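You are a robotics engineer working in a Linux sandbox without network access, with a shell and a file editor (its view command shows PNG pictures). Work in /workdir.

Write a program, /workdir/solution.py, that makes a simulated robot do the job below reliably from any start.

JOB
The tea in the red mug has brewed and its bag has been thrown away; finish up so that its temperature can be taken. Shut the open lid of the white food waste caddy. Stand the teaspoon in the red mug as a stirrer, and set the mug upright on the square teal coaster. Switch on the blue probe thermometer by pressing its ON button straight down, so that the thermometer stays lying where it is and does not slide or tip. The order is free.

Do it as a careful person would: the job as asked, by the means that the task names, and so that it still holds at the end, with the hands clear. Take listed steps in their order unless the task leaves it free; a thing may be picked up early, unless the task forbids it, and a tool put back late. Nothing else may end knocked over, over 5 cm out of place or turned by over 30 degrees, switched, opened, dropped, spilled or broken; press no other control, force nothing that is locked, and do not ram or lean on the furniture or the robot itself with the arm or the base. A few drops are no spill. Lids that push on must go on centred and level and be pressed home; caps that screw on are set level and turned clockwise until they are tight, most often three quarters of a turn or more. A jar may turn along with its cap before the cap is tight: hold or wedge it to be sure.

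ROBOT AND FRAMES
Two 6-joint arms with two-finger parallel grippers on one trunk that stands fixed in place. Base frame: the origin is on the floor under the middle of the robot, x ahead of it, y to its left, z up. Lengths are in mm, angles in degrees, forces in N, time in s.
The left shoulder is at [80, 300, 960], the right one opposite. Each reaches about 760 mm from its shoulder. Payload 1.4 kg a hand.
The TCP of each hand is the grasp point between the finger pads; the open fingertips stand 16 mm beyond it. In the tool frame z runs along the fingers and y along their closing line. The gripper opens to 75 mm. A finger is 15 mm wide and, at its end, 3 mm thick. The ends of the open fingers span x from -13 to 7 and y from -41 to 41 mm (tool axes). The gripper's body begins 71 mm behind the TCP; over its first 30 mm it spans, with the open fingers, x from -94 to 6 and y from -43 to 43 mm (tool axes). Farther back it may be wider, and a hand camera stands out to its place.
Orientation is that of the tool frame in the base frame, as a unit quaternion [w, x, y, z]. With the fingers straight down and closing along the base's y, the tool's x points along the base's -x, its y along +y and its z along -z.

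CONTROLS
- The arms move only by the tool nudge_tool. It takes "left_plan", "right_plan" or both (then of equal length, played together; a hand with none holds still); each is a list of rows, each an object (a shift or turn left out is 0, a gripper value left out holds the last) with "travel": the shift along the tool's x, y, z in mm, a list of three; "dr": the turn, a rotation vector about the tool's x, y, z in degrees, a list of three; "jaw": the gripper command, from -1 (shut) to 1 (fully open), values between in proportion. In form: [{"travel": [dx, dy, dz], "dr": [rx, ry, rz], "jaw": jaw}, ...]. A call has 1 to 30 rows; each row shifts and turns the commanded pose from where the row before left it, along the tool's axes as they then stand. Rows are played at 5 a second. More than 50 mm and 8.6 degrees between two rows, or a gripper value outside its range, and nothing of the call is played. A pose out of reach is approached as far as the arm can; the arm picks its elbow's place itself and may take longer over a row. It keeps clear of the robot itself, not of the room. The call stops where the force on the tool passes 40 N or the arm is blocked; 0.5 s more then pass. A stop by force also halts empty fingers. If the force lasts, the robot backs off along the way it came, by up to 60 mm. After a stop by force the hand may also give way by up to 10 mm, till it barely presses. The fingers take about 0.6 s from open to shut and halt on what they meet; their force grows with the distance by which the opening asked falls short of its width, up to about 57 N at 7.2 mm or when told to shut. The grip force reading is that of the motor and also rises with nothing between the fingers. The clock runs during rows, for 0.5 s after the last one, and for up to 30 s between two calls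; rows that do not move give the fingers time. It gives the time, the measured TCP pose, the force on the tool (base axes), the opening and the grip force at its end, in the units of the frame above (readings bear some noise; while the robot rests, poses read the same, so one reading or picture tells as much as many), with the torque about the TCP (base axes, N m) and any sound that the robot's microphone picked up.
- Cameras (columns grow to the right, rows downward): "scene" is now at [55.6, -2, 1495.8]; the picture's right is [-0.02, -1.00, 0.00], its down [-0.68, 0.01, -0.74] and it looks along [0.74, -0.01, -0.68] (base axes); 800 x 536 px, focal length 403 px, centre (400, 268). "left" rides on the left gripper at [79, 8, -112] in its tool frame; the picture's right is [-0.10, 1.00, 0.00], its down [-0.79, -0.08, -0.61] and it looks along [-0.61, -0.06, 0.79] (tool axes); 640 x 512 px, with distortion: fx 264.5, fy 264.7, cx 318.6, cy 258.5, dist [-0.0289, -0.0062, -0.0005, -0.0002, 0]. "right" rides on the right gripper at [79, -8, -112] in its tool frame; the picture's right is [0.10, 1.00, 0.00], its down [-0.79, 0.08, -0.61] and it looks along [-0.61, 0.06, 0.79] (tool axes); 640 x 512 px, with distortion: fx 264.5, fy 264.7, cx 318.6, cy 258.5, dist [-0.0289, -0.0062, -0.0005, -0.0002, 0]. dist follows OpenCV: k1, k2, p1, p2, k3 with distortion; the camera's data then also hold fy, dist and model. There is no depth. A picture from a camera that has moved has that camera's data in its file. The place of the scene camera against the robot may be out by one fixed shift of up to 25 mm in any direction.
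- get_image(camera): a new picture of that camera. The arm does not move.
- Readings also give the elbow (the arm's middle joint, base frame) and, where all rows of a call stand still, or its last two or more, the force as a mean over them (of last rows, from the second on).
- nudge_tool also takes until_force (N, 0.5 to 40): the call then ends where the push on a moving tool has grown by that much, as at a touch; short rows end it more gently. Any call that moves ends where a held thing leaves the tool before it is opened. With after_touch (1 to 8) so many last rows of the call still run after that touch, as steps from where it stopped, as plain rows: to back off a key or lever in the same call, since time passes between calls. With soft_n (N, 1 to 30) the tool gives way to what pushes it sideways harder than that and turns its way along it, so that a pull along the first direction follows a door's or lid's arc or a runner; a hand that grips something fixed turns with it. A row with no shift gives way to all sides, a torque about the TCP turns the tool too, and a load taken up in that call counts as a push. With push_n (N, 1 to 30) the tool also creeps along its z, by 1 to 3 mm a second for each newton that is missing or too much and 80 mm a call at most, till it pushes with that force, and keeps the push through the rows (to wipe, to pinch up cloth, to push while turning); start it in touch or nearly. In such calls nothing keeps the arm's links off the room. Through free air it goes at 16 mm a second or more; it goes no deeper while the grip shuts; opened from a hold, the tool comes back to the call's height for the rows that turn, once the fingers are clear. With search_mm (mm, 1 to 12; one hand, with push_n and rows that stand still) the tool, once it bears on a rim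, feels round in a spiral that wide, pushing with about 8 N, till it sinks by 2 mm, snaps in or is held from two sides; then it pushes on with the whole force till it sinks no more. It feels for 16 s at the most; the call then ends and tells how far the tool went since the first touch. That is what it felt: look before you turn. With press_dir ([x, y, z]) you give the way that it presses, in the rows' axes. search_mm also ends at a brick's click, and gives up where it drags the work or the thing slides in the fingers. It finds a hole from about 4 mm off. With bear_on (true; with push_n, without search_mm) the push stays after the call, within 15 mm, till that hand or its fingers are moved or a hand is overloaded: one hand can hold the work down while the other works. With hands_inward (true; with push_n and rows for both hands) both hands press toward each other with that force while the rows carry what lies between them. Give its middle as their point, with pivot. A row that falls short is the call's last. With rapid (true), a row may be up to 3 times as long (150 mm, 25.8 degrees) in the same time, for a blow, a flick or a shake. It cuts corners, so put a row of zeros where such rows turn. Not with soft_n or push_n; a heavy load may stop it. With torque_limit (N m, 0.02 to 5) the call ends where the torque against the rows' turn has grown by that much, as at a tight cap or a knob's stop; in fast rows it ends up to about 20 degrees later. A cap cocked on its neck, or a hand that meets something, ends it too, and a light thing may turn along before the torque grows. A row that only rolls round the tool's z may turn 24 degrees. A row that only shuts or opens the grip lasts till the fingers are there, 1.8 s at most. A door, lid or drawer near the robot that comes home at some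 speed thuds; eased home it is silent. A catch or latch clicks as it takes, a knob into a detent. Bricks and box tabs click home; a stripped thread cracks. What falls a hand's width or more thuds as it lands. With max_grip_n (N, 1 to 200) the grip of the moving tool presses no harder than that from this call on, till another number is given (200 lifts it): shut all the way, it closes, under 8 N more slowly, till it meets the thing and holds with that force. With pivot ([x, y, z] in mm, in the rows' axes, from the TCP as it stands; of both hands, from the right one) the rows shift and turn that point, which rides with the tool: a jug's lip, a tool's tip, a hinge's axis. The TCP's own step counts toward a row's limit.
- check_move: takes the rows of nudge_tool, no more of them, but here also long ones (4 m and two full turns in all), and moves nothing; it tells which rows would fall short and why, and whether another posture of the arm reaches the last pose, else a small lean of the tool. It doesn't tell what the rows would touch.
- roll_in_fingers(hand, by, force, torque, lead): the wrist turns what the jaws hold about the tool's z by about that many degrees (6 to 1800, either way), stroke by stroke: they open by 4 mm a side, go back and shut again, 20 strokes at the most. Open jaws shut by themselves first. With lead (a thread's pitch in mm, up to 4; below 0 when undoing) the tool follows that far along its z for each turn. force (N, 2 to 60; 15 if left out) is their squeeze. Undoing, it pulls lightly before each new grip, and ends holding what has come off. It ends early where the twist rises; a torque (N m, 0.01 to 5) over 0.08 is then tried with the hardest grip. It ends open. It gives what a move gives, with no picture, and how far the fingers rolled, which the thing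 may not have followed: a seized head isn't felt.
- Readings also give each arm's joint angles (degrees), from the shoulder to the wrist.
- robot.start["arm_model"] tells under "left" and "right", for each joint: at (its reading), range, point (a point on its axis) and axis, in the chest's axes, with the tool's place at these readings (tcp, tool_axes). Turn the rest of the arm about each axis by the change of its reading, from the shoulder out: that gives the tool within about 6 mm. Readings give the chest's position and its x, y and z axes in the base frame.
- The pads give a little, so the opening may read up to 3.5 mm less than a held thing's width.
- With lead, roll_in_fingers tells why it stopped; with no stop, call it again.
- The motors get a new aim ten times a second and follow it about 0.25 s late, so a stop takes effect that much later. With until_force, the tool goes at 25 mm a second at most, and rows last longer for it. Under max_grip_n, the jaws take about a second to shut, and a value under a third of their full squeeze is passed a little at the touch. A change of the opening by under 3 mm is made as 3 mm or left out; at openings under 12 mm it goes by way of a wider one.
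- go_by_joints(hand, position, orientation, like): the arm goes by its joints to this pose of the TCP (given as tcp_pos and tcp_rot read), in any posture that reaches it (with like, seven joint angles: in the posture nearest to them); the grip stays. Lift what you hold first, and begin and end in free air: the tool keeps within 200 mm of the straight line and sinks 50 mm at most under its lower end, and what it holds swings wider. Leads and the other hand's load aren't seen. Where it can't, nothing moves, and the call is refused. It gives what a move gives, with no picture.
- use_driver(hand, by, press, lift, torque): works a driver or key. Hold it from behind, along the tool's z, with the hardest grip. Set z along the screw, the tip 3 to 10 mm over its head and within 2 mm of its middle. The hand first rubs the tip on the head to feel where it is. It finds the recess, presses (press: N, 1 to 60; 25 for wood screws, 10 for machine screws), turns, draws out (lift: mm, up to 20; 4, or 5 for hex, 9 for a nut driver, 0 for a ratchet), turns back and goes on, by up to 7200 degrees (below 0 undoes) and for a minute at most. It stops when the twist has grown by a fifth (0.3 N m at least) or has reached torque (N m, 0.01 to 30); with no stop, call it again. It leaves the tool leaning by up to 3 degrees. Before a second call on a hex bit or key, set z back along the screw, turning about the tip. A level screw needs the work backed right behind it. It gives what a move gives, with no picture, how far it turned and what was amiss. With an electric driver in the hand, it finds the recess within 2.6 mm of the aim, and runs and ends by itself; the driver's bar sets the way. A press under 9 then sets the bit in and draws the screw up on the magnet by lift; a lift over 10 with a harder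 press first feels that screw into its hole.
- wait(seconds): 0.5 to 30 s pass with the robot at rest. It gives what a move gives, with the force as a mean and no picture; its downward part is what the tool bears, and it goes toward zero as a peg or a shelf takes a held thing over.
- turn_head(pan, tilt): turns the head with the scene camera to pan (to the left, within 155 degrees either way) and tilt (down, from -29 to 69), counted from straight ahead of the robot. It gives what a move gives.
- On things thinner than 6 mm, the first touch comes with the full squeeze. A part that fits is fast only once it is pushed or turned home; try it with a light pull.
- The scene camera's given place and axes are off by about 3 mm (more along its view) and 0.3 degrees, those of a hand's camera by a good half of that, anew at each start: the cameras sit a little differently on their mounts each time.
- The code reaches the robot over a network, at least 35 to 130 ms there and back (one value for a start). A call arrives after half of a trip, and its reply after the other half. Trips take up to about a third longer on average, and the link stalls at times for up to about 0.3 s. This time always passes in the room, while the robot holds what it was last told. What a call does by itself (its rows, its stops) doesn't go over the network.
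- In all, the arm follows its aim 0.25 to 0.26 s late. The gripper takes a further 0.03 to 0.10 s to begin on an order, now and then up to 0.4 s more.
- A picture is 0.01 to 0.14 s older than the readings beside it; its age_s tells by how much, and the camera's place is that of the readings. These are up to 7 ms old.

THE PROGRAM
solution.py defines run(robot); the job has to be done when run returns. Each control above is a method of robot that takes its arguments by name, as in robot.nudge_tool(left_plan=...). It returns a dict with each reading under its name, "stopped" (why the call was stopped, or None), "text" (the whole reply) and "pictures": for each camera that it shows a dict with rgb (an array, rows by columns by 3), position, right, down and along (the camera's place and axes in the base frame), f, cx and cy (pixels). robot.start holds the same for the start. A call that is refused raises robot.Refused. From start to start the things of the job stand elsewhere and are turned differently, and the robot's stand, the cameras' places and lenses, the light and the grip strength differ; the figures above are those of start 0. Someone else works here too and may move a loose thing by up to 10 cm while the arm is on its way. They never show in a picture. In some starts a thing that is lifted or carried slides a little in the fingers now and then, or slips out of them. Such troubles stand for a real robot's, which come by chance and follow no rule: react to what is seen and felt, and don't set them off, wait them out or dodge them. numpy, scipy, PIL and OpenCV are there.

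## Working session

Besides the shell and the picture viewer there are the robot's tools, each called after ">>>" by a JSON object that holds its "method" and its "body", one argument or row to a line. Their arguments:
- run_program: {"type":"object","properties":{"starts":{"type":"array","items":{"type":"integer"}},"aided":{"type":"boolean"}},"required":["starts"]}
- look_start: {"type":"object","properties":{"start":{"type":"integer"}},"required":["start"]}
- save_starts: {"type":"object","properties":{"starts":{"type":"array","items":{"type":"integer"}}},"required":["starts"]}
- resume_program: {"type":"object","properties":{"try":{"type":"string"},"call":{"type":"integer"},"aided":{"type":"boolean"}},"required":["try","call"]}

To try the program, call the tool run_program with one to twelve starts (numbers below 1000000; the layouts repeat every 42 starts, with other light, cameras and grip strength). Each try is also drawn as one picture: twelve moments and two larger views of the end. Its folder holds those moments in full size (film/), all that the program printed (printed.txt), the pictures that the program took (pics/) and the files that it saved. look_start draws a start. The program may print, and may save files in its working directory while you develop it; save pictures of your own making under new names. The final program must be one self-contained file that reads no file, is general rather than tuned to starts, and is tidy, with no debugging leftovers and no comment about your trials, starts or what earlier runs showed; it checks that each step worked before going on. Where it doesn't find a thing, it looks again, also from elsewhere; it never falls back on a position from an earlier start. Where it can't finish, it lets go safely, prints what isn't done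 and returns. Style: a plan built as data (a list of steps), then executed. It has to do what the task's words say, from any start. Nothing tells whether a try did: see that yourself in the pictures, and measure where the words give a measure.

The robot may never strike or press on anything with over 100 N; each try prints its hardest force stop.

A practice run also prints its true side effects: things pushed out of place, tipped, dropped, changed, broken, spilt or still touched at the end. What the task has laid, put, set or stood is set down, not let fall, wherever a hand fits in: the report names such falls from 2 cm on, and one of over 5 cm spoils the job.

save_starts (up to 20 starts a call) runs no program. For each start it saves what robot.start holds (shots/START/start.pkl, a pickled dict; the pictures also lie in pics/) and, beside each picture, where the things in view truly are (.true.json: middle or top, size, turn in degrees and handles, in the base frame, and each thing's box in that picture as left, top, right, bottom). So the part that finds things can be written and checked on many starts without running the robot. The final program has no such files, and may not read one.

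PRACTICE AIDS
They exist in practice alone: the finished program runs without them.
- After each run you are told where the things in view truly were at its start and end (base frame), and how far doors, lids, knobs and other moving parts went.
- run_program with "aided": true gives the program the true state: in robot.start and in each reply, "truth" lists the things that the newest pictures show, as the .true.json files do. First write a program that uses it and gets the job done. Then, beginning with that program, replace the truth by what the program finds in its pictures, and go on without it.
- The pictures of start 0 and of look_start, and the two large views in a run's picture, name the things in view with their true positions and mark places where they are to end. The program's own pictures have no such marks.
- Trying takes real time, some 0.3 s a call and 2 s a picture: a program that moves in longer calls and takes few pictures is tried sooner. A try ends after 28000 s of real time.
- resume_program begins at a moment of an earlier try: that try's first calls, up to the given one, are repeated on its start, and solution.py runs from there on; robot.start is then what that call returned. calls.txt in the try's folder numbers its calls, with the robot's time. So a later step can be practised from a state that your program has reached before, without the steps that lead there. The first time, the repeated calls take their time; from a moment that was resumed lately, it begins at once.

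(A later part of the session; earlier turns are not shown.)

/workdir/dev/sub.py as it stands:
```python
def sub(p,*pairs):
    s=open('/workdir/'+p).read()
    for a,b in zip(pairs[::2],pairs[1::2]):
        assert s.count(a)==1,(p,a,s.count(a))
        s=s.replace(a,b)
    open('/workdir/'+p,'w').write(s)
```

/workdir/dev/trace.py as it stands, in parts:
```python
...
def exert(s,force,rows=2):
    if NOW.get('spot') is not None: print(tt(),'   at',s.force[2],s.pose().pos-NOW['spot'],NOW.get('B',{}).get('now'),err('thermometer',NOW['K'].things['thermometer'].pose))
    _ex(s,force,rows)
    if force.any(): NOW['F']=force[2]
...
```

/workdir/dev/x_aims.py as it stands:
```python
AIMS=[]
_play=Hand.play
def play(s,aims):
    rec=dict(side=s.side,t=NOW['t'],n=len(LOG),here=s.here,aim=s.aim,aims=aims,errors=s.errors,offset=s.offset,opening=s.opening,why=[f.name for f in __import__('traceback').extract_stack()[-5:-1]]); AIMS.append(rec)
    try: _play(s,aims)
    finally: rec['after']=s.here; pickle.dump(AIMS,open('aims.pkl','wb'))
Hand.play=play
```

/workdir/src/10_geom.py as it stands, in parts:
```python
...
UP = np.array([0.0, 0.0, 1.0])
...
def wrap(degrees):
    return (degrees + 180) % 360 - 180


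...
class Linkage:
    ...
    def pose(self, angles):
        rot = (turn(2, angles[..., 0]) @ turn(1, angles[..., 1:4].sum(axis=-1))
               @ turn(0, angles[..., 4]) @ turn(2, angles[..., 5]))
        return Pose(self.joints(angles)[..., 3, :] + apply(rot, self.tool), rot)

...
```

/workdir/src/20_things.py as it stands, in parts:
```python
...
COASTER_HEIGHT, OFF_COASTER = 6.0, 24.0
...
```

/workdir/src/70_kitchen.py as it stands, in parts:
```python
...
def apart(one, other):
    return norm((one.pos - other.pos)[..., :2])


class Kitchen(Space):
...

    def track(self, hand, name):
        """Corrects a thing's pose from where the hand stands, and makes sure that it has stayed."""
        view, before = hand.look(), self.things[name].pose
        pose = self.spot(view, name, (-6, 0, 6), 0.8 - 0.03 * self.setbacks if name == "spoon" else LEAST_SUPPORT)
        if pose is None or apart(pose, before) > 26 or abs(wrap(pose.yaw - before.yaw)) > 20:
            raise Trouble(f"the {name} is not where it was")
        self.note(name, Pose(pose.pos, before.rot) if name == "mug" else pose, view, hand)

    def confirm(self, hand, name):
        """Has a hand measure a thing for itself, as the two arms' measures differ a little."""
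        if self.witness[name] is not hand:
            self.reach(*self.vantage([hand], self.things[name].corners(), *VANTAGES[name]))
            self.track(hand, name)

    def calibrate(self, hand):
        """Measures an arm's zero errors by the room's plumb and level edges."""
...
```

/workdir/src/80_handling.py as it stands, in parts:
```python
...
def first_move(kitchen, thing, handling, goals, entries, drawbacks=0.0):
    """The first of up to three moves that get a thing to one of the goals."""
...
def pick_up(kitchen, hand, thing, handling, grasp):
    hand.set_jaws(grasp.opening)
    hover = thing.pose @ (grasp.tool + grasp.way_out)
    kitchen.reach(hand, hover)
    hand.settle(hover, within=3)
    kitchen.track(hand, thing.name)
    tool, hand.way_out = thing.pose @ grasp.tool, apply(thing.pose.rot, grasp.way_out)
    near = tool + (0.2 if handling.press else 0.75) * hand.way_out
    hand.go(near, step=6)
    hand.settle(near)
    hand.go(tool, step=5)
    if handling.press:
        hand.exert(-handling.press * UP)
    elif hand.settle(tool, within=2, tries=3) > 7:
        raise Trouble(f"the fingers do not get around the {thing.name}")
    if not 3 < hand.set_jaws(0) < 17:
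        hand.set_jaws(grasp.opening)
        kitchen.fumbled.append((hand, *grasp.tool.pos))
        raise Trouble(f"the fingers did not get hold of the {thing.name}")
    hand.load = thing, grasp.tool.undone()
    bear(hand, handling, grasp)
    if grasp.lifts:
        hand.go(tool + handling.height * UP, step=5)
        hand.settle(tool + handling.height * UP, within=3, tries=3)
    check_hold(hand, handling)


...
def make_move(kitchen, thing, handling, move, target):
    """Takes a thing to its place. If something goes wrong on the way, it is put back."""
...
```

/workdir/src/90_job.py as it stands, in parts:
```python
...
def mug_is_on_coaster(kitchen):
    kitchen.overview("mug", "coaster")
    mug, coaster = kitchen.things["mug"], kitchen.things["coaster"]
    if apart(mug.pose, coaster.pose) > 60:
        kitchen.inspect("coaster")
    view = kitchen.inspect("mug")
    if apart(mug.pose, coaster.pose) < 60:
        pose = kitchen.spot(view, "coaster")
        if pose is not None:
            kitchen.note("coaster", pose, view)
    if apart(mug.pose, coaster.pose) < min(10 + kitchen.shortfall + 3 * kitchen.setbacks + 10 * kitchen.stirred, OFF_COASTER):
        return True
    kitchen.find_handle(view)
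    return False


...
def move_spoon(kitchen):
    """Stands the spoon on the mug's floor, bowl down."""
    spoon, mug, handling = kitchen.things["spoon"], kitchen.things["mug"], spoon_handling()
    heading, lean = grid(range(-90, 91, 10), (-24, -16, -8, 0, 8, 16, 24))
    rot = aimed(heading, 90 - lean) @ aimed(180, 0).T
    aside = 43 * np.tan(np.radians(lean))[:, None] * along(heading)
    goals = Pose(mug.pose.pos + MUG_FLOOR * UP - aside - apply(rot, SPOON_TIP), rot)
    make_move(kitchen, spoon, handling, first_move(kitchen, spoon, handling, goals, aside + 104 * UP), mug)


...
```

View /tmp/s.png

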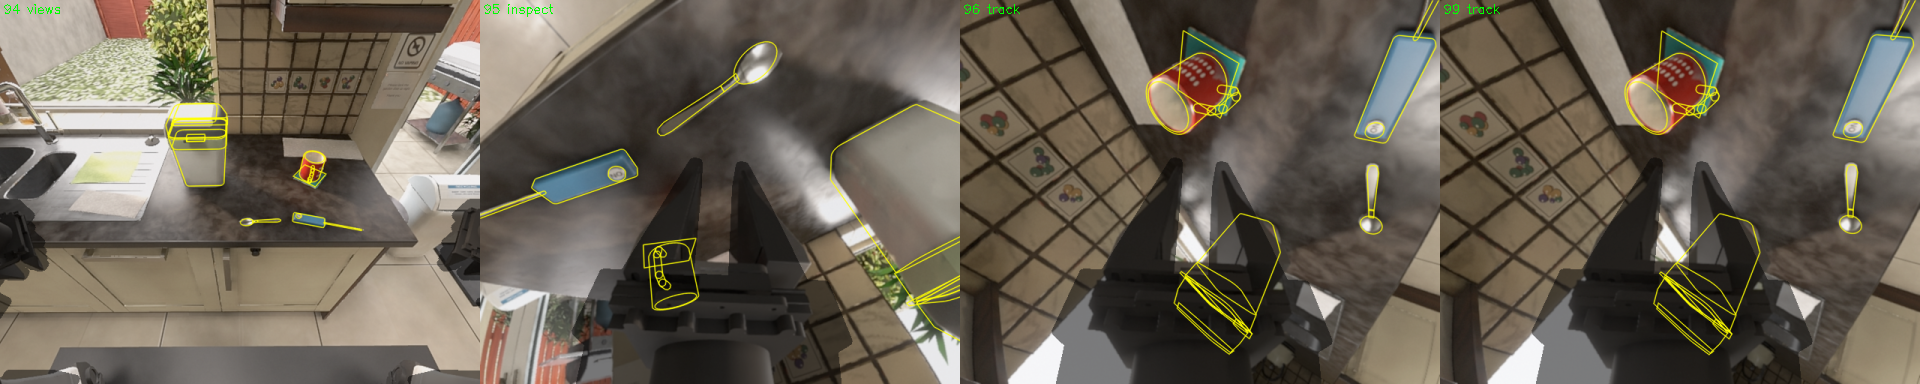

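```bash
cd /workdir && cp -r src old/src_032 && python - <<'E'
exec(open('dev/sub.py').read())
sub('src/70_kitchen.py',
'''    def track(self, hand, name):
''','''    def track(self, hand, name, swivel=20):
''',
'abs(wrap(pose.yaw - before.yaw)) > 20:','abs(wrap(pose.yaw - before.yaw)) > swivel:',
'''            self.track(hand, name)

    def calibrate''','''            self.track(hand, name, swivel=180)

    def calibrate''')
sub('src/80_handling.py',
'''        hand.exert(-handling.press * UP)
''','''        hand.exert(-handling.press * UP)
        # The fingertips stand on the worktop now, which tells the hand's true height.
        hand.offset = hand.offset + (hand.pose().pos - tool.pos) * UP
''')
sub('src/90_job.py',
'''    make_move(kitchen, spoon, handling, first_move(kitchen, spoon, handling, goals, aside + 104 * UP), mug)''',
'''    make_move(kitchen, spoon, handling, first_move(kitchen, spoon, handling, goals, 1.25 * aside + 130 * UP), mug)''',
'''    if apart(mug.pose, coaster.pose) < min(10 + kitchen.shortfall + 3 * kitchen.setbacks + 10 * kitchen.stirred, OFF_COASTER):
        return True''','''    allowed = 10 + kitchen.shortfall + 3 * kitchen.setbacks + 10 * kitchen.stirred
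    if apart(mug.pose, coaster.pose) < min(allowed, OFF_COASTER):
        return True''')
E
cat build.sh; cat dev/lib.py | head -30; ls shots | tr '\n' ' '; nproc
```

```text
#!/bin/bash
# build.sh files... -> solution.py
cat "$@" > /workdir/solution.py
import glob,pickle,json,sys,time
for f in sorted(glob.glob('/workdir/src/*.py')): exec(compile(open(f).read(),f,'exec'))
exec(open('/workdir/dev/common.py').read())
MAKE=dict(mug=make_mug,coaster=make_coaster,thermometer=make_thermometer,spoon=make_spoon,caddy=make_caddy,lid=make_lid)
def draw(im,view,thing,col=(0,255,255),s=1,off=(0,0)):
    eye=thing.pose.local(view.pose.pos)
    for p in thing.parts:
        for e in p.outline(eye):
            q=(view.project(thing.pose.carry(e))+.5-off)*s-.5
            if np.abs(q).max()<5000: cv2.line(im,tuple((q[0]*16).astype(int)),tuple((q[1]*16).astype(int)),col,1,cv2.LINE_AA,4)
def crop(view,thing,size=380,others=(),gamma=.7,pad=1.25,lines=True):
    q=view.project(thing.corners()); q=np.clip(q,-50,850); c=(q.min(0)+q.max(0))/2; r=(q.max(0)-q.min(0)).max()/2*pad; s=size/(2*r); off=c-r
    M=np.array([[s,0,(.5-off[0])*s-.5],[0,s,(.5-off[1])*s-.5]])
    im=cv2.warpAffine((255*(view.rgb[...,::-1]/255.)**gamma).astype(np.uint8),M,(size,size),flags=cv2.INTER_CUBIC)
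    if lines: draw(im,view,thing,(0,255,255),s,off)
    for o in others: draw(im,view,o,(255,0,255),s,off)
    return im
def sheet(ims,cols,out='/tmp/s.png'):
    while len(ims)%cols: ims.append(ims[0]*0)
    cv2.imwrite(out,np.vstack([np.hstack(ims[i:i+cols]) for i in range(0,len(ims),cols)]))
def label(im,t): cv2.putText(im,t,(3,13),0,.42,(0,255,0)); return im
def dots(view,thing,others=(),size=380,pad=1.15):
    q=view.project(thing.corners()); q=np.clip(q,-50,850); c=(q.min(0)+q.max(0))/2; r=(q.max(0)-q.min(0)).max()/2*pad; s=size/(2*r); off=c-r
    im=crop(view,thing,size,pad=pad,lines=False); line=contour(view,thing,others)
    for p,v in zip(line.pixels,clarity(view,line.pixels,line) if len(line.pixels) else []):
        cv2.circle(im,tuple((((p+.5-off)*s-.5)*16).astype(int)),24,(0,int(255*v),int(255*(1-v*v))),-1,cv2.LINE_AA,4)
    return im
0 1 10 11 12 13 14 15 16 17 18 19 2 20 21 22 23 24 25 26 27 28 29 3 30 31 4 5 6 7 8 9 2
```

```bash
cd /workdir && (python dev/t_plan.py 'range(0,32,2)' 5 > /tmp/p0.txt 2>&1 & python dev/t_plan.py 'range(1,32,2)' 5 > /tmp/p1.txt 2>&1; wait); cat /tmp/p0.txt /tmp/p1.txt | sort -n | cut -c1-220
```

```text
 0 | R(58,p52 handle e26/101)>p52 | R(-46,p20 e46/102)>p70 2s
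 1 | R(-21,p50 e39/50)>p50 | L(-4,p20 e54/74)>428,129,105 R(-49,p28 e41/81)>p70 3s
 2 | SHORT7 R(2,p58 e78/30)>p58 | L(-4,p40 e71/39)>464,-64,87 R(-44,p10 e66/67)>p80 3s
 3 | R(-19,p58 e33/63)>p58 | L(-50,p40 e98/68)>420,-61,-93 R(-42,p20 e55/86)>p86 4s
 4 | R(-10,p73 drag short e37/69)>643,-29,169 R(-19,p58 e43/65)>p58 | R(-42,p20 e35/88)>p86 6s
 5 | R(-2,p58 e38/65)>p58 | L(-47,p10 e79/78)>415,148,-86 L(-49,p28 e92/42)>p86 4s
 6 | R(-24,p66 drag e36/61)>655,-71,-5 R(11,p58 e47/89)>p58 | L(-29,p10 e40/73)>416,133,-92 L(-44,p10 e82/63)>p88 7s
 7 | L(60,p66 handle e49/63)>629,-23,121 R(-33,p58 e49/34)>p58 | R(8,p16 cant12 e49/82)>472,-169,92 R(-48,p0 e62/67)>p90 5s
 8 | R(-23,p58 e99/45)>p58 | R(-46,p20 e52/77)>p78 1s
 9 | R(-27,p50 e40/55)>p50 | R(-4,p20 e37/70)>454,-150,-120 R(-45,p10 e42/90)>p84 6s
10 | R(-28,p50 e67/40)>p50 | R(2,p41 cant12 e37/54)>442,-86,93 R(-48,p0 e66/82)>p82 5s
11 | SHORT7 R(-15,p58 e88/30)>p58 | R(-48,p0 e74/75)>p90 1s
12 | R(11,p58 e39/48)>p58 | R(-50,p20 e59/66)>442,-86,93 R(-48,p0 e66/75)>p82 5s
13 | R(-32,p50 e62/75)>p50 | L(-49,p28 e74/48)>429,-104,-104 R(-45,p10 e46/101)>p84 6s
14 | R(-33,p58 e31/54)>p58 | R(-51,p35 e33/79)>p71 1s
15 | L(7,p58 e41/46)>579,-23,121 R(-34,p50 e50/70)>p50 | R(-46,p20 e52/92)>p70 4s
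16 | L(-33,p58 e44/48)>624,10,-113 R(-11,p58 e41/72)>p58 | R(-47,p30 e49/72)>420,-43,96 R(-48,p0 e67/94)>p82 7s
17 | R(-29,p58 e41/35)>p58 | L(-45,p10 e76/53)>428,129,105 R(-49,p28 e41/73)>p78 4s
18 | R(-11,p58 e46/62)>p58 | L(-50,p40 e92/48)>436,-68,-103 R(-42,p20 e51/80)>p86 4s
19 | L(1,p73 drag short e29/61)>642,-33,-81 R(-30,p58 e45/41)>p58 | L(-4,p40 e37/51)>481,-10,93 R(-44,p10 e46/73)>p80 6s
20 | R(-33,p58 e54/42)>p58 | R(-44,p10 e48/73)>p80 1s
21 | R(4,p50 e39/61)>p50 | L(-47,p10 e47/82)>414,200,-85 L(-29,p10 e81/54)>434,126,108 R(-51,p35 e37/80)>p63 7s
22 | L(-24,p66 drag e26/41)>604,197,176 L(60,p72 handle e111/26)>p72 | L(-4,p40 e40/65)>524,150,111 L(10,p23 cant12 e64/59)>492,72,76 R(-47,p30 e38/60)>515,-190,77 R(-44,p10 e60/52)>p88 10s
23 | R(19,p58 e50/59)>p58 | R(4,p12 cant12 e42/66)>467,-61,101 R(-44,p10 e52/84)>p80 4s
24 | R(-12,p50 e55/61)>p50 | R(-51,p35 e108/79)>p63 1s
25 | R(-34,p58 e39/46)>p58 | L(-11,p28 e74/38)>450,-46,-110 R(-42,p20 e38/73)>p86 4s
26 | R(2,p58 e74/31)>p58 | R(-49,p28 e80/72)>p78 1s
27 | R(-25,p58 e29/69)>p58 | L(-47,p10 e57/80)>414,178,-87 L(-48,p0 e84/57)>p90 4s
28 | R(60,p66 handle e54/88)>p66 | L(10,p23 cant12 e72/90)>428,129,105 R(-49,p28 e41/79)>p70 4s
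29 | R(-33,p66 drag e37/61)>648,-122,-20 R(-29,p58 e56/44)>p58 | L(5,p32 cant12 e64/40)>546,70,49 R(-50,p40 e56/64)>541,-167,70 R(-46,p20 e64/75)>p78 9s
30 | R(-7,p58 e67/43)>p58 | L(7,p16 cant12 e55/81)>428,129,105 R(-49,p28 e41/78)>p78 4s
31 | L(-7,p58 e40/81)>459,-9,-69 R(15,p58 e66/43)>p58 | L(-50,p40 e85/54)>460,-79,-90 R(-42,p20 e43/72)>p86 6s
```

```bash
cd /workdir && ./build.sh src/*.py dev/common.py dev/trace.py dev/x_aims.py && cp solution.py old/sol_033.py && python -c "import ast;ast.parse(open('solution.py').read())"
```

```text
(no output)
```

>>> {"method": "run_program", "body": {
  "starts": [86,128,106,103,71,49,62,70,84,89,46,90],
  "aided": true
}}

```text
start 86: the program ran to its end; ended at 340 s after 160 calls; force stops 0; side effects: none; picture: runs/033_start86/film.png
truly, at the start (base frame, mm): caddy lid middle [758.0, 150.0, 1155.0], turned to 75.0 degrees (shut 0.0, open 75.0); probe thermometer button middle [505.0, -184.0, 918.0], slid to -0.0 (shut 0.0, open 3.0); teaspoon middle [526.0, 79.0, 905.0], turned 162.0 degrees; mug middle [534.0, -42.0, 946.0], turned 46.0 degrees; coaster middle [723.0, -271.0, 903.0], turned -129.0 degrees; probe thermometer middle [483.0, -273.0, 908.0], turned -104.0 degrees; cleaning cloth middle [571.0, 465.0, 906.0], its own corners [[543.0, 592.0, 904.0], [508.0, 356.0, 904.0], [511.0, 355.0, 906.0], [545.0, 589.0, 906.0]], 56% lying open; dishwasher door middle [480.0, 400.0, 520.0], turned to -0.0 degrees (shut 0.0, open 88.0); end cupboard door middle [459.0, -187.0, 511.0], turned to 0.0 degrees (shut 0.0, open 105.0); food waste caddy middle [710.0, 150.0, 1008.0], turned -90.0 degrees
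truly, at the end (base frame, mm): caddy lid middle [709.0, 150.0, 1145.0], turned to -0.0 degrees (shut 0.0, open 75.0); probe thermometer button middle [505.0, -184.0, 918.0], slid to -0.0 (shut 0.0, open 3.0); teaspoon middle [707.0, -265.0, 971.0], turned 0.0 degrees; mug middle [743.0, -272.0, 952.0], turned -13.0 degrees; coaster middle [723.0, -271.0, 903.0], turned -129.0 degrees; probe thermometer middle [483.0, -273.0, 908.0], turned -104.0 degrees; cleaning cloth middle [571.0, 465.0, 906.0], its own corners [[543.0, 592.0, 904.0], [508.0, 356.0, 904.0], [511.0, 355.0, 906.0], [545.0, 589.0, 906.0]], 56% lying open
truly, parts that move: caddy lid turns from 0 (shut) to 75 (open) degrees: 75 at the start, -0 to 75 on the way, -0 at the end; probe thermometer button slides from 0 (shut) to 3 (open) mm: -0 at the start, -0 to 3 on the way, -0 at the end; dishwasher door turns from 0 (shut) to 88 (open) degrees: -0 at the start, -0 to -0 on the way, -0 at the end; end cupboard door turns from 0 (shut) to 105 (open) degrees: 0 at the start, 0 to 0 on the way, 0 at the end
 252 While trying to stand the teaspoon in the mug: the spoon is not where it was
 339 The job is done.

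start 128: the program ran to its end; ended at 318 s after 152 calls; force stops 0; side effects: none; picture: runs/033_start128/film.png
truly, at the start (base frame, mm): caddy lid middle [758.0, 150.0, 1155.0], turned to 75.0 degrees (shut 0.0, open 75.0); probe thermometer button middle [505.0, -184.0, 918.0], slid to -0.0 (shut 0.0, open 3.0); teaspoon middle [526.0, 79.0, 905.0], turned 162.0 degrees; mug middle [534.0, -42.0, 946.0], turned 46.0 degrees; coaster middle [723.0, -271.0, 903.0], turned -129.0 degrees; probe thermometer middle [483.0, -273.0, 908.0], turned -104.0 degrees; cleaning cloth middle [571.0, 465.0, 906.0], its own corners [[543.0, 592.0, 904.0], [508.0, 356.0, 904.0], [511.0, 355.0, 906.0], [545.0, 589.0, 906.0]], 56% lying open; dishwasher door middle [480.0, 400.0, 520.0], turned to -0.0 degrees (shut 0.0, open 88.0); end cupboard door middle [459.0, -187.0, 511.0], turned to 0.0 degrees (shut 0.0, open 105.0); food waste caddy middle [710.0, 150.0, 1008.0], turned -90.0 degrees
truly, at the end (base frame, mm): caddy lid middle [709.0, 151.0, 1145.0], turned to -0.0 degrees (shut 0.0, open 75.0); probe thermometer button middle [505.0, -184.0, 918.0], slid to -0.0 (shut 0.0, open 3.0); teaspoon middle [753.0, -269.0, 977.0], turned -180.0 degrees; mug middle [745.0, -271.0, 952.0], turned -4.0 degrees; coaster middle [723.0, -271.0, 903.0], turned -129.0 degrees; probe thermometer middle [483.0, -273.0, 908.0], turned -104.0 degrees; cleaning cloth middle [571.0, 465.0, 906.0], its own corners [[543.0, 592.0, 904.0], [508.0, 356.0, 904.0], [511.0, 355.0, 906.0], [545.0, 589.0, 906.0]], 56% lying open
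truly, parts that move: caddy lid turns from 0 (shut) to 75 (open) degrees: 75 at the start, -0 to 75 on the way, -0 at the end; probe thermometer button slides from 0 (shut) to 3 (open) mm: -0 at the start, -0 to 3 on the way, -0 at the end; dishwasher door turns from 0 (shut) to 88 (open) degrees: -0 at the start, -0 to -0 on the way, -0 at the end; end cupboard door turns from 0 (shut) to 105 (open) degrees: 0 at the start, 0 to 0 on the way, 0 at the end
 318 The job is done.

start 106: the program ran to its end; ended at 463 s after 219 calls; force stops 0; side effects: none; picture: runs/033_start106/film.png
truly, at the start (base frame, mm): caddy lid middle [758.0, 350.0, 1155.0], turned to 75.0 degrees (shut 0.0, open 75.0); probe thermometer button middle [430.0, -108.0, 918.0], slid to -0.0 (shut 0.0, open 3.0); teaspoon middle [600.0, 119.0, 905.0], turned -168.0 degrees; mug middle [728.0, 167.0, 946.0], turned 93.0 degrees; coaster middle [743.0, -64.0, 903.0], turned -55.0 degrees; probe thermometer middle [491.0, -40.0, 908.0], turned 48.0 degrees; food waste caddy middle [710.0, 350.0, 1008.0], turned -90.0 degrees
truly, at the end (base frame, mm): caddy lid middle [709.0, 349.0, 1145.0], turned to -0.0 degrees (shut 0.0, open 75.0); probe thermometer button middle [430.0, -108.0, 918.0], slid to -0.0 (shut 0.0, open 3.0); teaspoon middle [725.0, -69.0, 968.0], turned 19.0 degrees; mug middle [724.0, -54.0, 952.0], turned 141.0 degrees; coaster middle [744.0, -65.0, 903.0], turned -55.0 degrees; probe thermometer middle [491.0, -40.0, 908.0], turned 48.0 degrees; cleaning cloth middle [571.0, 665.0, 906.0], its own corners [[543.0, 792.0, 904.0], [508.0, 556.0, 904.0], [511.0, 555.0, 906.0], [545.0, 789.0, 906.0]], 56% lying open
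truly, parts that move: caddy lid turns from 0 (shut) to 75 (open) degrees: 75 at the start, -0 to 75 on the way, -0 at the end; probe thermometer button slides from 0 (shut) to 3 (open) mm: -0 at the start, -0 to 3 on the way, -0 at the end; end cupboard door turns from 0 (shut) to 105 (open) degrees: 0 at the start, 0 to 0 on the way, 0 at the end
 247 While trying to set the mug on the coaster: the left arm was stopped (stopped in row 2 (left hand): the arm was blocked; the commanded pose is now the measured one)
 463 The job is done.

start 103: the program ran to its end; ended at 411 s after 177 calls; force stops 0; side effects: none; picture: runs/033_start103/film.png
truly, at the start (base frame, mm): caddy lid middle [758.0, 250.0, 1155.0], turned to 75.0 degrees (shut 0.0, open 75.0); probe thermometer button middle [508.0, -132.0, 918.0], slid to -0.0 (shut 0.0, open 3.0); teaspoon middle [605.0, 71.0, 905.0], turned 160.0 degrees; mug middle [758.0, 44.0, 946.0], turned -58.0 degrees; coaster middle [701.0, -297.0, 903.0], turned 96.0 degrees; probe thermometer middle [507.0, -223.0, 908.0], turned -90.0 degrees; cleaning cloth middle [571.0, 565.0, 906.0], its own corners [[543.0, 692.0, 904.0], [508.0, 456.0, 904.0], [511.0, 455.0, 906.0], [545.0, 689.0, 906.0]], 56% lying open; food waste caddy middle [710.0, 250.0, 1008.0], turned -90.0 degrees
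truly, at the end (base frame, mm): caddy lid middle [709.0, 250.0, 1145.0], turned to -0.0 degrees (shut 0.0, open 75.0); probe thermometer button middle [508.0, -132.0, 918.0], slid to -0.0 (shut 0.0, open 3.0); teaspoon middle [692.0, -298.0, 968.0], turned 7.0 degrees; mug middle [699.0, -313.0, 952.0], turned -106.0 degrees; coaster middle [701.0, -297.0, 903.0], turned 96.0 degrees; probe thermometer middle [507.0, -223.0, 908.0], turned -90.0 degrees; cleaning cloth middle [571.0, 565.0, 906.0], its own corners [[543.0, 692.0, 904.0], [508.0, 456.0, 904.0], [511.0, 455.0, 906.0], [545.0, 689.0, 906.0]], 56% lying open
truly, parts that move: caddy lid turns from 0 (shut) to 75 (open) degrees: 75 at the start, -0 to 75 on the way, -0 at the end; probe thermometer button slides from 0 (shut) to 3 (open) mm: -0 at the start, -0 to 3 on the way, -0 at the end; end cupboard door turns from 0 (shut) to 105 (open) degrees: 0 at the start, 0 to 0 on the way, 0 at the end
 411 The job is done.

start 71: the program ran to its end; ended at 441 s after 209 calls; force stops 0; side effects: none; picture: runs/033_start71/film.png
truly, at the start (base frame, mm): caddy lid middle [758.0, 200.0, 1155.0], turned to 75.0 degrees (shut 0.0, open 75.0); probe thermometer button middle [475.0, -94.0, 918.0], slid to -0.0 (shut 0.0, open 3.0); teaspoon middle [549.0, 175.0, 905.0], turned 29.0 degrees; mug middle [724.0, -114.0, 946.0], turned -46.0 degrees; coaster middle [695.0, -267.0, 903.0], turned -124.0 degrees; probe thermometer middle [472.0, -185.0, 908.0], turned -92.0 degrees; cleaning cloth middle [571.0, 515.0, 906.0], its own corners [[543.0, 642.0, 904.0], [508.0, 406.0, 904.0], [511.0, 405.0, 906.0], [545.0, 639.0, 906.0]], 56% lying open; food waste caddy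 middle [710.0, 200.0, 1008.0], turned -90.0 degrees; dishwasher door middle [480.0, 450.0, 520.0], turned to -0.0 degrees (shut 0.0, open 88.0); end cupboard door middle [459.0, -137.0, 511.0], turned to 0.0 degrees (shut 0.0, open 105.0)
truly, at the end (base frame, mm): caddy lid middle [710.0, 200.0, 1145.0], turned to -0.0 degrees (shut 0.0, open 75.0); probe thermometer button middle [475.0, -94.0, 918.0], slid to -0.0 (shut 0.0, open 3.0); teaspoon middle [680.0, -267.0, 972.0], turned 11.0 degrees; mug middle [713.0, -277.0, 952.0], turned -45.0 degrees; coaster middle [696.0, -267.0, 903.0], turned -124.0 degrees; probe thermometer middle [472.0, -186.0, 908.0], turned -92.0 degrees; cleaning cloth middle [571.0, 515.0, 906.0], its own corners [[543.0, 642.0, 904.0], [508.0, 406.0, 904.0], [511.0, 405.0, 906.0], [545.0, 639.0, 906.0]], 56% lying open
truly, parts that move: caddy lid turns from 0 (shut) to 75 (open) degrees: 75 at the start, -0 to 75 on the way, -0 at the end; probe thermometer button slides from 0 (shut) to 3 (open) mm: -0 at the start, -0 to 3 on the way, -0 at the end; dishwasher door turns from 0 (shut) to 88 (open) degrees: -0 at the start, -0 to -0 on the way, -0 at the end; end cupboard door turns from 0 (shut) to 105 (open) degrees: 0 at the start, 0 to 0 on the way, 0 at the end
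 441 The job is done.

start 49: the program ran to its end; ended at 484 s after 216 calls; force stops 0; side effects: none; picture: runs/033_start49/film.png
truly, at the start (base frame, mm): caddy lid middle [758.0, 250.0, 1155.0], turned to 75.0 degrees (shut 0.0, open 75.0); probe thermometer button middle [538.0, -48.0, 918.0], slid to -0.0 (shut 0.0, open 3.0); teaspoon middle [453.0, 20.0, 905.0], turned 120.0 degrees; mug middle [710.0, 94.0, 946.0], turned -176.0 degrees; coaster middle [699.0, -172.0, 903.0], turned 59.0 degrees; probe thermometer middle [541.0, -139.0, 908.0], turned -88.0 degrees; cleaning cloth middle [571.0, 565.0, 906.0], its own corners [[543.0, 692.0, 904.0], [508.0, 456.0, 904.0], [511.0, 455.0, 906.0], [545.0, 689.0, 906.0]], 56% lying open; food waste caddy middle [710.0, 250.0, 1008.0], turned -90.0 degrees; dishwasher door middle [480.0, 500.0, 520.0], turned to -0.0 degrees (shut 0.0, open 88.0)
truly, at the end (base frame, mm): caddy lid middle [709.0, 250.0, 1145.0], turned to -0.0 degrees (shut 0.0, open 75.0); probe thermometer button middle [538.0, -48.0, 918.0], slid to -0.0 (shut 0.0, open 3.0); teaspoon middle [679.0, -171.0, 973.0], turned 9.0 degrees; mug middle [704.0, -152.0, 952.0], turned 74.0 degrees; coaster middle [699.0, -172.0, 903.0], turned 59.0 degrees; probe thermometer middle [541.0, -139.0, 908.0], turned -88.0 degrees; cleaning cloth middle [571.0, 565.0, 906.0], its own corners [[543.0, 692.0, 904.0], [508.0, 456.0, 904.0], [511.0, 455.0, 906.0], [545.0, 689.0, 906.0]], 56% lying open
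truly, parts that move: caddy lid turns from 0 (shut) to 75 (open) degrees: 75 at the start, -0 to 75 on the way, -0 at the end; probe thermometer button slides from 0 (shut) to 3 (open) mm: -0 at the start, -0 to 3 on the way, -0 at the end; dishwasher door turns from 0 (shut) to 88 (open) degrees: -0 at the start, -0 to -0 on the way, -0 at the end; end cupboard door turns from 0 (shut) to 105 (open) degrees: 0 at the start, 0 to 0 on the way, 0 at the end
 230 While trying to set the mug on the coaster: the right arm was stopped (stopped in row 5 (right hand): the held thing left the tool; the commanded pose is now the measured one)
 388 While trying to stand the teaspoon in the mug: the spoon is not where it was
 484 The job is done.

start 62: the program ran to its end; ended at 324 s after 131 calls; force stops 0; side effects: none; picture: runs/033_start62/film.png
truly, at the start (base frame, mm): caddy lid middle [708.0, 250.0, 1155.0], turned to 75.0 degrees (shut 0.0, open 75.0); probe thermometer button middle [540.0, -201.0, 918.0], slid to -0.0 (shut 0.0, open 3.0); teaspoon middle [403.0, 17.0, 905.0], turned 117.0 degrees; mug middle [559.0, 33.0, 946.0], turned -28.0 degrees; coaster middle [674.0, -124.0, 903.0], turned -42.0 degrees; probe thermometer middle [451.0, -179.0, 908.0], turned 166.0 degrees; cleaning cloth middle [521.0, 565.0, 906.0], its own corners [[493.0, 692.0, 904.0], [458.0, 456.0, 904.0], [461.0, 455.0, 906.0], [495.0, 689.0, 906.0]], 56% lying open; food waste caddy middle [660.0, 250.0, 1008.0], turned -90.0 degrees; dishwasher door middle [430.0, 500.0, 520.0], turned to -0.0 degrees (shut 0.0, open 88.0); end cupboard door middle [409.0, -87.0, 511.0], turned to 0.0 degrees (shut 0.0, open 105.0)
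truly, at the end (base frame, mm): caddy lid middle [661.0, 250.0, 1145.0], turned to 0.1 degrees (shut 0.0, open 75.0); probe thermometer button middle [540.0, -201.0, 918.0], slid to -0.0 (shut 0.0, open 3.0); teaspoon middle [703.0, -112.0, 976.0], turned -161.0 degrees; mug middle [683.0, -140.0, 952.0], turned -78.0 degrees; coaster middle [674.0, -124.0, 903.0], turned -42.0 degrees; probe thermometer middle [451.0, -179.0, 908.0], turned 166.0 degrees; cleaning cloth middle [521.0, 565.0, 906.0], its own corners [[493.0, 692.0, 904.0], [458.0, 456.0, 904.0], [461.0, 455.0, 906.0], [495.0, 689.0, 906.0]], 56% lying open
truly, parts that move: caddy lid turns from 0 (shut) to 75 (open) degrees: 75 at the start, -0 to 75 on the way, 0.1 at the end; probe thermometer button slides from 0 (shut) to 3 (open) mm: -0 at the start, -0 to 3 on the way, -0 at the end; dishwasher door turns from 0 (shut) to 88 (open) degrees: -0 at the start, -0 to -0 on the way, -0 at the end; end cupboard door turns from 0 (shut) to 105 (open) degrees: 0 at the start, 0 to 0 on the way, 0 at the end
 324 The job is done.

start 70: the program ran to its end; ended at 337 s after 162 calls; force stops 0; side effects: none; picture: runs/033_start70/film.png
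truly, at the start (base frame, mm): caddy lid middle [708.0, 200.0, 1155.0], turned to 75.0 degrees (shut 0.0, open 75.0); probe thermometer button middle [444.0, -232.0, 918.0], slid to -0.0 (shut 0.0, open 3.0); teaspoon middle [490.0, 139.0, 905.0], turned 110.0 degrees; mug middle [640.0, 18.0, 946.0], turned -125.0 degrees; coaster middle [639.0, -176.0, 903.0], turned -55.0 degrees; probe thermometer middle [472.0, -319.0, 908.0], turned -72.0 degrees; cleaning cloth middle [521.0, 515.0, 906.0], its own corners [[493.0, 642.0, 904.0], [458.0, 406.0, 904.0], [461.0, 405.0, 906.0], [495.0, 639.0, 906.0]], 56% lying open; food waste caddy middle [660.0, 200.0, 1008.0], turned -90.0 degrees; dishwasher door middle [430.0, 450.0, 520.0], turned to -0.0 degrees (shut 0.0, open 88.0); end cupboard door middle [409.0, -137.0, 511.0], turned to 0.0 degrees (shut 0.0, open 105.0)
truly, at the end (base frame, mm): caddy lid middle [660.0, 200.0, 1145.0], turned to -0.0 degrees (shut 0.0, open 75.0); probe thermometer button middle [444.0, -232.0, 918.0], slid to -0.0 (shut 0.0, open 3.0); teaspoon middle [667.0, -167.0, 976.0], turned -162.0 degrees; mug middle [623.0, -175.0, 952.0], turned -179.0 degrees; coaster middle [640.0, -176.0, 903.0], turned -55.0 degrees; probe thermometer middle [472.0, -319.0, 908.0], turned -72.0 degrees; cleaning cloth middle [521.0, 515.0, 906.0], its own corners [[493.0, 642.0, 904.0], [458.0, 406.0, 904.0], [461.0, 405.0, 906.0], [495.0, 639.0, 906.0]], 56% lying open
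truly, parts that move: caddy lid turns from 0 (shut) to 75 (open) degrees: 75 at the start, -0 to 75 on the way, -0 at the end; probe thermometer button slides from 0 (shut) to 3 (open) mm: -0 at the start, -0 to 3 on the way, -0 at the end; dishwasher door turns from 0 (shut) to 88 (open) degrees: -0 at the start, -0 to -0 on the way, -0 at the end; end cupboard door turns from 0 (shut) to 105 (open) degrees: 0 at the start, 0 to 0 on the way, 0 at the end
 337 The job is done.

start 84: the program ran to its end; ended at 380 s after 165 calls; force stops 0; side effects: none; picture: runs/033_start84/film.png
truly, at the start (base frame, mm): caddy lid middle [708.0, 200.0, 1155.0], turned to 75.0 degrees (shut 0.0, open 75.0); teaspoon middle [402.0, 82.0, 905.0], turned 111.0 degrees; mug middle [643.0, -1.0, 946.0], turned -178.0 degrees; coaster middle [537.0, -219.0, 903.0], turned 155.0 degrees; probe thermometer middle [427.0, -207.0, 908.0], turned 81.0 degrees; cleaning cloth middle [521.0, 515.0, 906.0], its own corners [[493.0, 642.0, 904.0], [458.0, 406.0, 904.0], [461.0, 405.0, 906.0], [495.0, 639.0, 906.0]], 56% lying open; food waste caddy middle [660.0, 200.0, 1008.0], turned -90.0 degrees; dishwasher door middle [430.0, 450.0, 520.0], turned to -0.0 degrees (shut 0.0, open 88.0); end cupboard door middle [409.0, -137.0, 511.0], turned to 0.0 degrees (shut 0.0, open 105.0)
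truly, at the end (base frame, mm): caddy lid middle [659.0, 200.0, 1145.0], turned to -0.0 degrees (shut 0.0, open 75.0); probe thermometer button middle [412.0, -297.0, 918.0], slid to -0.0 (shut 0.0, open 3.0); teaspoon middle [559.0, -210.0, 976.0], turned -148.0 degrees; mug middle [534.0, -204.0, 952.0], turned 98.0 degrees; coaster middle [537.0, -220.0, 903.0], turned 155.0 degrees; probe thermometer middle [427.0, -207.0, 908.0], turned 81.0 degrees; cleaning cloth middle [521.0, 515.0, 906.0], its own corners [[493.0, 642.0, 904.0], [458.0, 406.0, 904.0], [461.0, 405.0, 906.0], [495.0, 639.0, 906.0]], 56% lying open
truly, parts that move: caddy lid turns from 0 (shut) to 75 (open) degrees: 75 at the start, -0 to 75 on the way, -0 at the end; dishwasher door turns from 0 (shut) to 88 (open) degrees: -0 at the start, -0 to -0 on the way, -0 at the end; end cupboard door turns from 0 (shut) to 105 (open) degrees: 0 at the start, 0 to 0 on the way, 0 at the end; probe thermometer button slides from 0 (shut) to 3 (open) mm: -0 at the start, -0 to 3 on the way, -0 at the end
 185 While trying to set the mug on the coaster: a pose is out of the left arm's reach
 380 The job is done.

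start 89: the program ran to its end; ended at 436 s after 206 calls; force stops 0; side effects: none; picture: runs/033_start89/film.png
truly, at the start (base frame, mm): caddy lid middle [708.0, 200.0, 1155.0], turned to 75.0 degrees (shut 0.0, open 75.0); probe thermometer button middle [445.0, -316.0, 918.0], slid to -0.0 (shut 0.0, open 3.0); teaspoon middle [432.0, 138.0, 905.0], turned -22.0 degrees; mug middle [634.0, -41.0, 946.0], turned -167.0 degrees; coaster middle [605.0, -207.0, 903.0], turned -110.0 degrees; probe thermometer middle [451.0, -225.0, 908.0], turned 86.0 degrees; cleaning cloth middle [521.0, 515.0, 906.0], its own corners [[493.0, 642.0, 904.0], [458.0, 406.0, 904.0], [461.0, 405.0, 906.0], [495.0, 639.0, 906.0]], 56% lying open; food waste caddy middle [660.0, 200.0, 1008.0], turned -90.0 degrees; dishwasher door middle [430.0, 450.0, 520.0], turned to -0.0 degrees (shut 0.0, open 88.0); end cupboard door middle [409.0, -137.0, 511.0], turned to 0.0 degrees (shut 0.0, open 105.0)
truly, at the end (base frame, mm): caddy lid middle [660.0, 200.0, 1145.0], turned to -0.0 degrees (shut 0.0, open 75.0); probe thermometer button middle [445.0, -316.0, 918.0], slid to -0.0 (shut 0.0, open 3.0); teaspoon middle [632.0, -197.0, 976.0], turned -152.0 degrees; mug middle [592.0, -212.0, 952.0], turned -150.0 degrees; coaster middle [607.0, -205.0, 903.0], turned -109.0 degrees; probe thermometer middle [451.0, -225.0, 908.0], turned 86.0 degrees; cleaning cloth middle [521.0, 515.0, 906.0], its own corners [[493.0, 642.0, 904.0], [458.0, 406.0, 904.0], [461.0, 405.0, 906.0], [495.0, 639.0, 906.0]], 56% lying open
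truly, parts that move: caddy lid turns from 0 (shut) to 75 (open) degrees: 75 at the start, -0 to 75 on the way, -0 at the end; probe thermometer button slides from 0 (shut) to 3 (open) mm: -0 at the start, -0 to 3 on the way, -0 at the end; dishwasher door turns from 0 (shut) to 88 (open) degrees: -0 at the start, -0 to -0 on the way, -0 at the end; end cupboard door turns from 0 (shut) to 105 (open) degrees: 0 at the start, 0 to 0 on the way, 0 at the end
 436 The job is done.

start 46: the program ran to its end; ended at 424 s after 201 calls; force stops 0; side effects: none; picture: runs/033_start46/film.png
truly, at the start (base frame, mm): caddy lid middle [708.0, 200.0, 1155.0], turned to 75.0 degrees (shut 0.0, open 75.0); probe thermometer button middle [448.0, -229.0, 918.0], slid to -0.0 (shut 0.0, open 3.0); teaspoon middle [433.0, -21.0, 905.0], turned -150.0 degrees; mug middle [684.0, 20.0, 946.0], turned 161.0 degrees; coaster middle [636.0, -284.0, 903.0], turned 78.0 degrees; probe thermometer middle [481.0, -314.0, 908.0], turned -68.0 degrees; cleaning cloth middle [521.0, 515.0, 906.0], its own corners [[493.0, 642.0, 904.0], [458.0, 406.0, 904.0], [461.0, 405.0, 906.0], [495.0, 639.0, 906.0]], 56% lying open; food waste caddy middle [660.0, 200.0, 1008.0], turned -90.0 degrees; dishwasher door middle [430.0, 450.0, 520.0], turned to -0.0 degrees (shut 0.0, open 88.0); end cupboard door middle [409.0, -137.0, 511.0], turned to 0.0 degrees (shut 0.0, open 105.0)
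truly, at the end (base frame, mm): caddy lid middle [660.0, 200.0, 1145.0], turned to -0.0 degrees (shut 0.0, open 75.0); probe thermometer button middle [447.0, -229.0, 918.0], slid to -0.0 (shut 0.0, open 3.0); teaspoon middle [657.0, -283.0, 972.0], turned -159.0 degrees; mug middle [631.0, -268.0, 952.0], turned 115.0 degrees; coaster middle [636.0, -284.0, 903.0], turned 78.0 degrees; probe thermometer middle [481.0, -314.0, 908.0], turned -68.0 degrees; cleaning cloth middle [521.0, 515.0, 906.0], its own corners [[493.0, 642.0, 904.0], [458.0, 406.0, 904.0], [461.0, 405.0, 906.0], [495.0, 639.0, 906.0]], 56% lying open
truly, parts that move: caddy lid turns from 0 (shut) to 75 (open) degrees: 75 at the start, -0 to 75 on the way, -0 at the end; probe thermometer button slides from 0 (shut) to 3 (open) mm: -0 at the start, -0 to 3 on the way, -0 at the end; dishwasher door turns from 0 (shut) to 88 (open) degrees: -0 at the start, -0 to -0 on the way, -0 at the end; end cupboard door turns from 0 (shut) to 105 (open) degrees: 0 at the start, 0 to 0 on the way, 0 at the end
 240 While trying to set the mug on the coaster: the right arm was stopped (stopped in row 4 (right hand): the held thing left the tool; the commanded pose is now the measured one)
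 424 The job is done.

start 90: the program ran to its end; ended at 355 s after 166 calls; force stops 0; side effects: none; picture: runs/033_start90/film.png
truly, at the start (base frame, mm): caddy lid middle [708.0, 200.0, 1155.0], turned to 75.0 degrees (shut 0.0, open 75.0); probe thermometer button middle [457.0, -107.0, 918.0], slid to -0.0 (shut 0.0, open 3.0); teaspoon middle [423.0, 69.0, 905.0], turned 121.0 degrees; mug middle [706.0, -37.0, 946.0], turned -15.0 degrees; coaster middle [540.0, -173.0, 903.0], turned 172.0 degrees; probe thermometer middle [450.0, -198.0, 908.0], turned -94.0 degrees; cleaning cloth middle [521.0, 515.0, 906.0], its own corners [[493.0, 642.0, 904.0], [458.0, 406.0, 904.0], [461.0, 405.0, 906.0], [495.0, 639.0, 906.0]], 56% lying open; food waste caddy middle [660.0, 200.0, 1008.0], turned -90.0 degrees; dishwasher door middle [430.0, 450.0, 520.0], turned to -0.0 degrees (shut 0.0, open 88.0); end cupboard door middle [409.0, -137.0, 511.0], turned to 0.0 degrees (shut 0.0, open 105.0)
truly, at the end (base frame, mm): caddy lid middle [659.0, 200.0, 1145.0], turned to -0.0 degrees (shut 0.0, open 75.0); probe thermometer button middle [457.0, -107.0, 918.0], slid to -0.0 (shut 0.0, open 3.0); teaspoon middle [551.0, -195.0, 976.0], turned 102.0 degrees; mug middle [559.0, -167.0, 952.0], turned 16.0 degrees; coaster middle [540.0, -173.0, 903.0], turned 172.0 degrees; probe thermometer middle [450.0, -198.0, 908.0], turned -94.0 degrees; cleaning cloth middle [521.0, 515.0, 906.0], its own corners [[493.0, 642.0, 904.0], [458.0, 406.0, 904.0], [461.0, 405.0, 906.0], [495.0, 639.0, 906.0]], 56% lying open
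truly, parts that move: caddy lid turns from 0 (shut) to 75 (open) degrees: 75 at the start, -0 to 75 on the way, -0 at the end; probe thermometer button slides from 0 (shut) to 3 (open) mm: -0 at the start, -0 to 3 on the way, -0 at the end; dishwasher door turns from 0 (shut) to 88 (open) degrees: -0 at the start, -0 to -0 on the way, -0 at the end; end cupboard door turns from 0 (shut) to 105 (open) degrees: 0 at the start, 0 to 0 on the way, 0 at the end
 355 The job is done.
```

```bash
cd /workdir && python dev/odd.py 033 | cut -c1-230
```

```text
== 033_start103 mLp66drag mRp58 sLp40 sRp35 | 140 | right p14 -6.0 | 411 END 55 cpu 67 real 1104
 190   #24 hold w 6.6 sup 0.74 shift [-5.  7. -0.] turn [ 0. -4.  3.] z 911 err [18, -6, 13] yaw -17 tilt 4/6
 196   #25 hold w 6.3 sup 0.82 shift [3. 1. 1.] turn [ 2. -6.  3.] z 910 err [5, -8, 13] yaw -16 tilt 7/8
== 033_start106 mLp66drag mLp72 sLp40 sRp40 sRp20 | 99 | right p8 -6.0 | 463 END 61 cpu 67 real 1187
While trying to set the mug on the coaster: the left arm was stopped (stopped in row 2 (left hand): the arm was blocked; the commanded pose is now the measured one)
== 033_start128 mRp58 sLp40 sRp10 | 0 128 | right p11 -6.0 | 318 END 48 cpu 58 real 840
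 213   #32 hold w 8.5 sup 0.68 shift [-7. -1. -0.] turn [-1.  3.  1.] z 930 err [1, -12, 9] yaw 1 tilt 3/6
== 033_start46 mLp66drag mRp50 mRp58 sRp20 | 47 | right p8 -6.0 | 424 END 52 cpu 72 real 1251
  61   lid 71.6 sup 0.69 true 75.0
 168   #23 hold w 7.8 sup 0.77 shift [ 7. -8.  2.] turn [-0.  0. -1.] z 907 err [10, 3, 13] yaw -19 tilt 2/6
 174   #24 hold w 7.8 sup 0.73 shift [-1. -0.  0.] turn [-1.  2. -1.] z 908 err [9, -1, 13] yaw -18 tilt 4/6
While trying to set the mug on the coaster: the right arm was stopped (stopped in row 4 (right hand): the held thing left the tool; the commanded pose is now the measured one)
== 033_start49 mLp66 mRp58 mRp58 sRp16 sRp0 sRp20 | 202 | right p23 -6.0 | 484 END 61 cpu 78 real 1204
While trying to set the mug on the coaster: the right arm was stopped (stopped in row 5 (right hand): the held thing left the tool; the commanded pose is now the measured one)
While trying to stand the teaspoon in the mug: the spoon is not where it was
 395   #48 glance spoon S sup 0.92 dz 1 moved 75 err [1, -4, 0] yaw 0 tilt 0/0
== 033_start62 mRp58 sRp10 | 0 79 | right p8 -6.0 | 324 END 43 cpu 57 real 773
== 033_start70 mRp66 sLp23 sRp20 | 162 | right p8 -6.0 | 337 END 48 cpu 60 real 815
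 136   #21 inspect mug l sup 0.86 dz -3 moved 6 err [13, -2, 0] yaw 4 tilt 0/0
 136   handle err [13, -2, 0] yaw 5 tilt 0/0
== 033_start71 mRp66drag mRp58 sLp16 sRp40 sRp20 | 191 | right p14 -9.0 | 441 END 62 cpu 75 real 1282
 128   #19 glance spoon S sup 0.86 dz 1 moved 96 err [3, 2, 0] yaw 0 tilt 0/0
 281   #40 hold w 7.3 sup 0.93 shift [1. 1. 2.] turn [ 0. -2.  1.] z 929 err [1, 3, 3] yaw 2 tilt 2/8
 287   #41 hold w 7.3 sup 0.77 shift [0. 0. 2.] turn [-0. -2.  0.] z 929 err [1, 1, 8] yaw 1 tilt 2/8
== 033_start84 mLp58 mLp66 sRp20 | 128 | right p8 -6.0 | 380 END 47 cpu 75 real 1057
 164   #22 track mug l sup 0.82 dz 4 moved 15 err [14, -5, 0] yaw -2 tilt 0/0
While trying to set the mug on the coaster: a pose is out of the left arm's reach
 234   #27 track coaster l sup 0.82 dz 4 moved 11 err [6, -11, 0] yaw 0 tilt 0/0
 239   #28 track mug l sup 0.72 dz -2 moved 14 err [12, -3, 0] yaw -2 tilt 0/0
 251   #29 hold w 10.4 sup 0.62 shift [-6.  1.  1.] turn [-1. -0. -1.] z 919 err [16, -1, 4] yaw -2 tilt 1/0
 259   #30 hold w 10.4 sup 0.63 shift [1. 1. 1.] turn [2. 1. 0.] z 935 err [8, -12, 9] yaw -1 tilt 2/1
== 033_start86 mRp58 sLp40 sRp20 sRp20 | 299 | right p11 -6.0 | 339 END 50 cpu 58 real 871
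While trying to stand the teaspoon in the mug: the spoon is not where it was
== 033_start89 mRp58 sLp0 sLp20 sRp30 sRp20 | 0 148 | right p8 -6.0 | 436 END 61 cpu 76 real 1104
  63   #13 inspect caddy r sup 0.84 dz 2 moved 13 err [2, 14, 0] yaw 2 tilt 0/0
  63   lid 75.7 sup 0.64 true 75.0
 108   #16 inspect caddy r sup 0.79 dz -2 moved 3 err [3, 17, 0] yaw 3 tilt 0/0
 135   #21 inspect mug r sup 0.86 dz 1 moved 13 err [2, 13, 0] yaw -1 tilt 0/0
 135   handle err [2, 13, 0] yaw -1 tilt 0/0
== 033_start90 mRp66drag mRp58 sLp10 | 18 0 0.55 | right p8 -9.0 | 355 END 51 cpu 68 real 892
```

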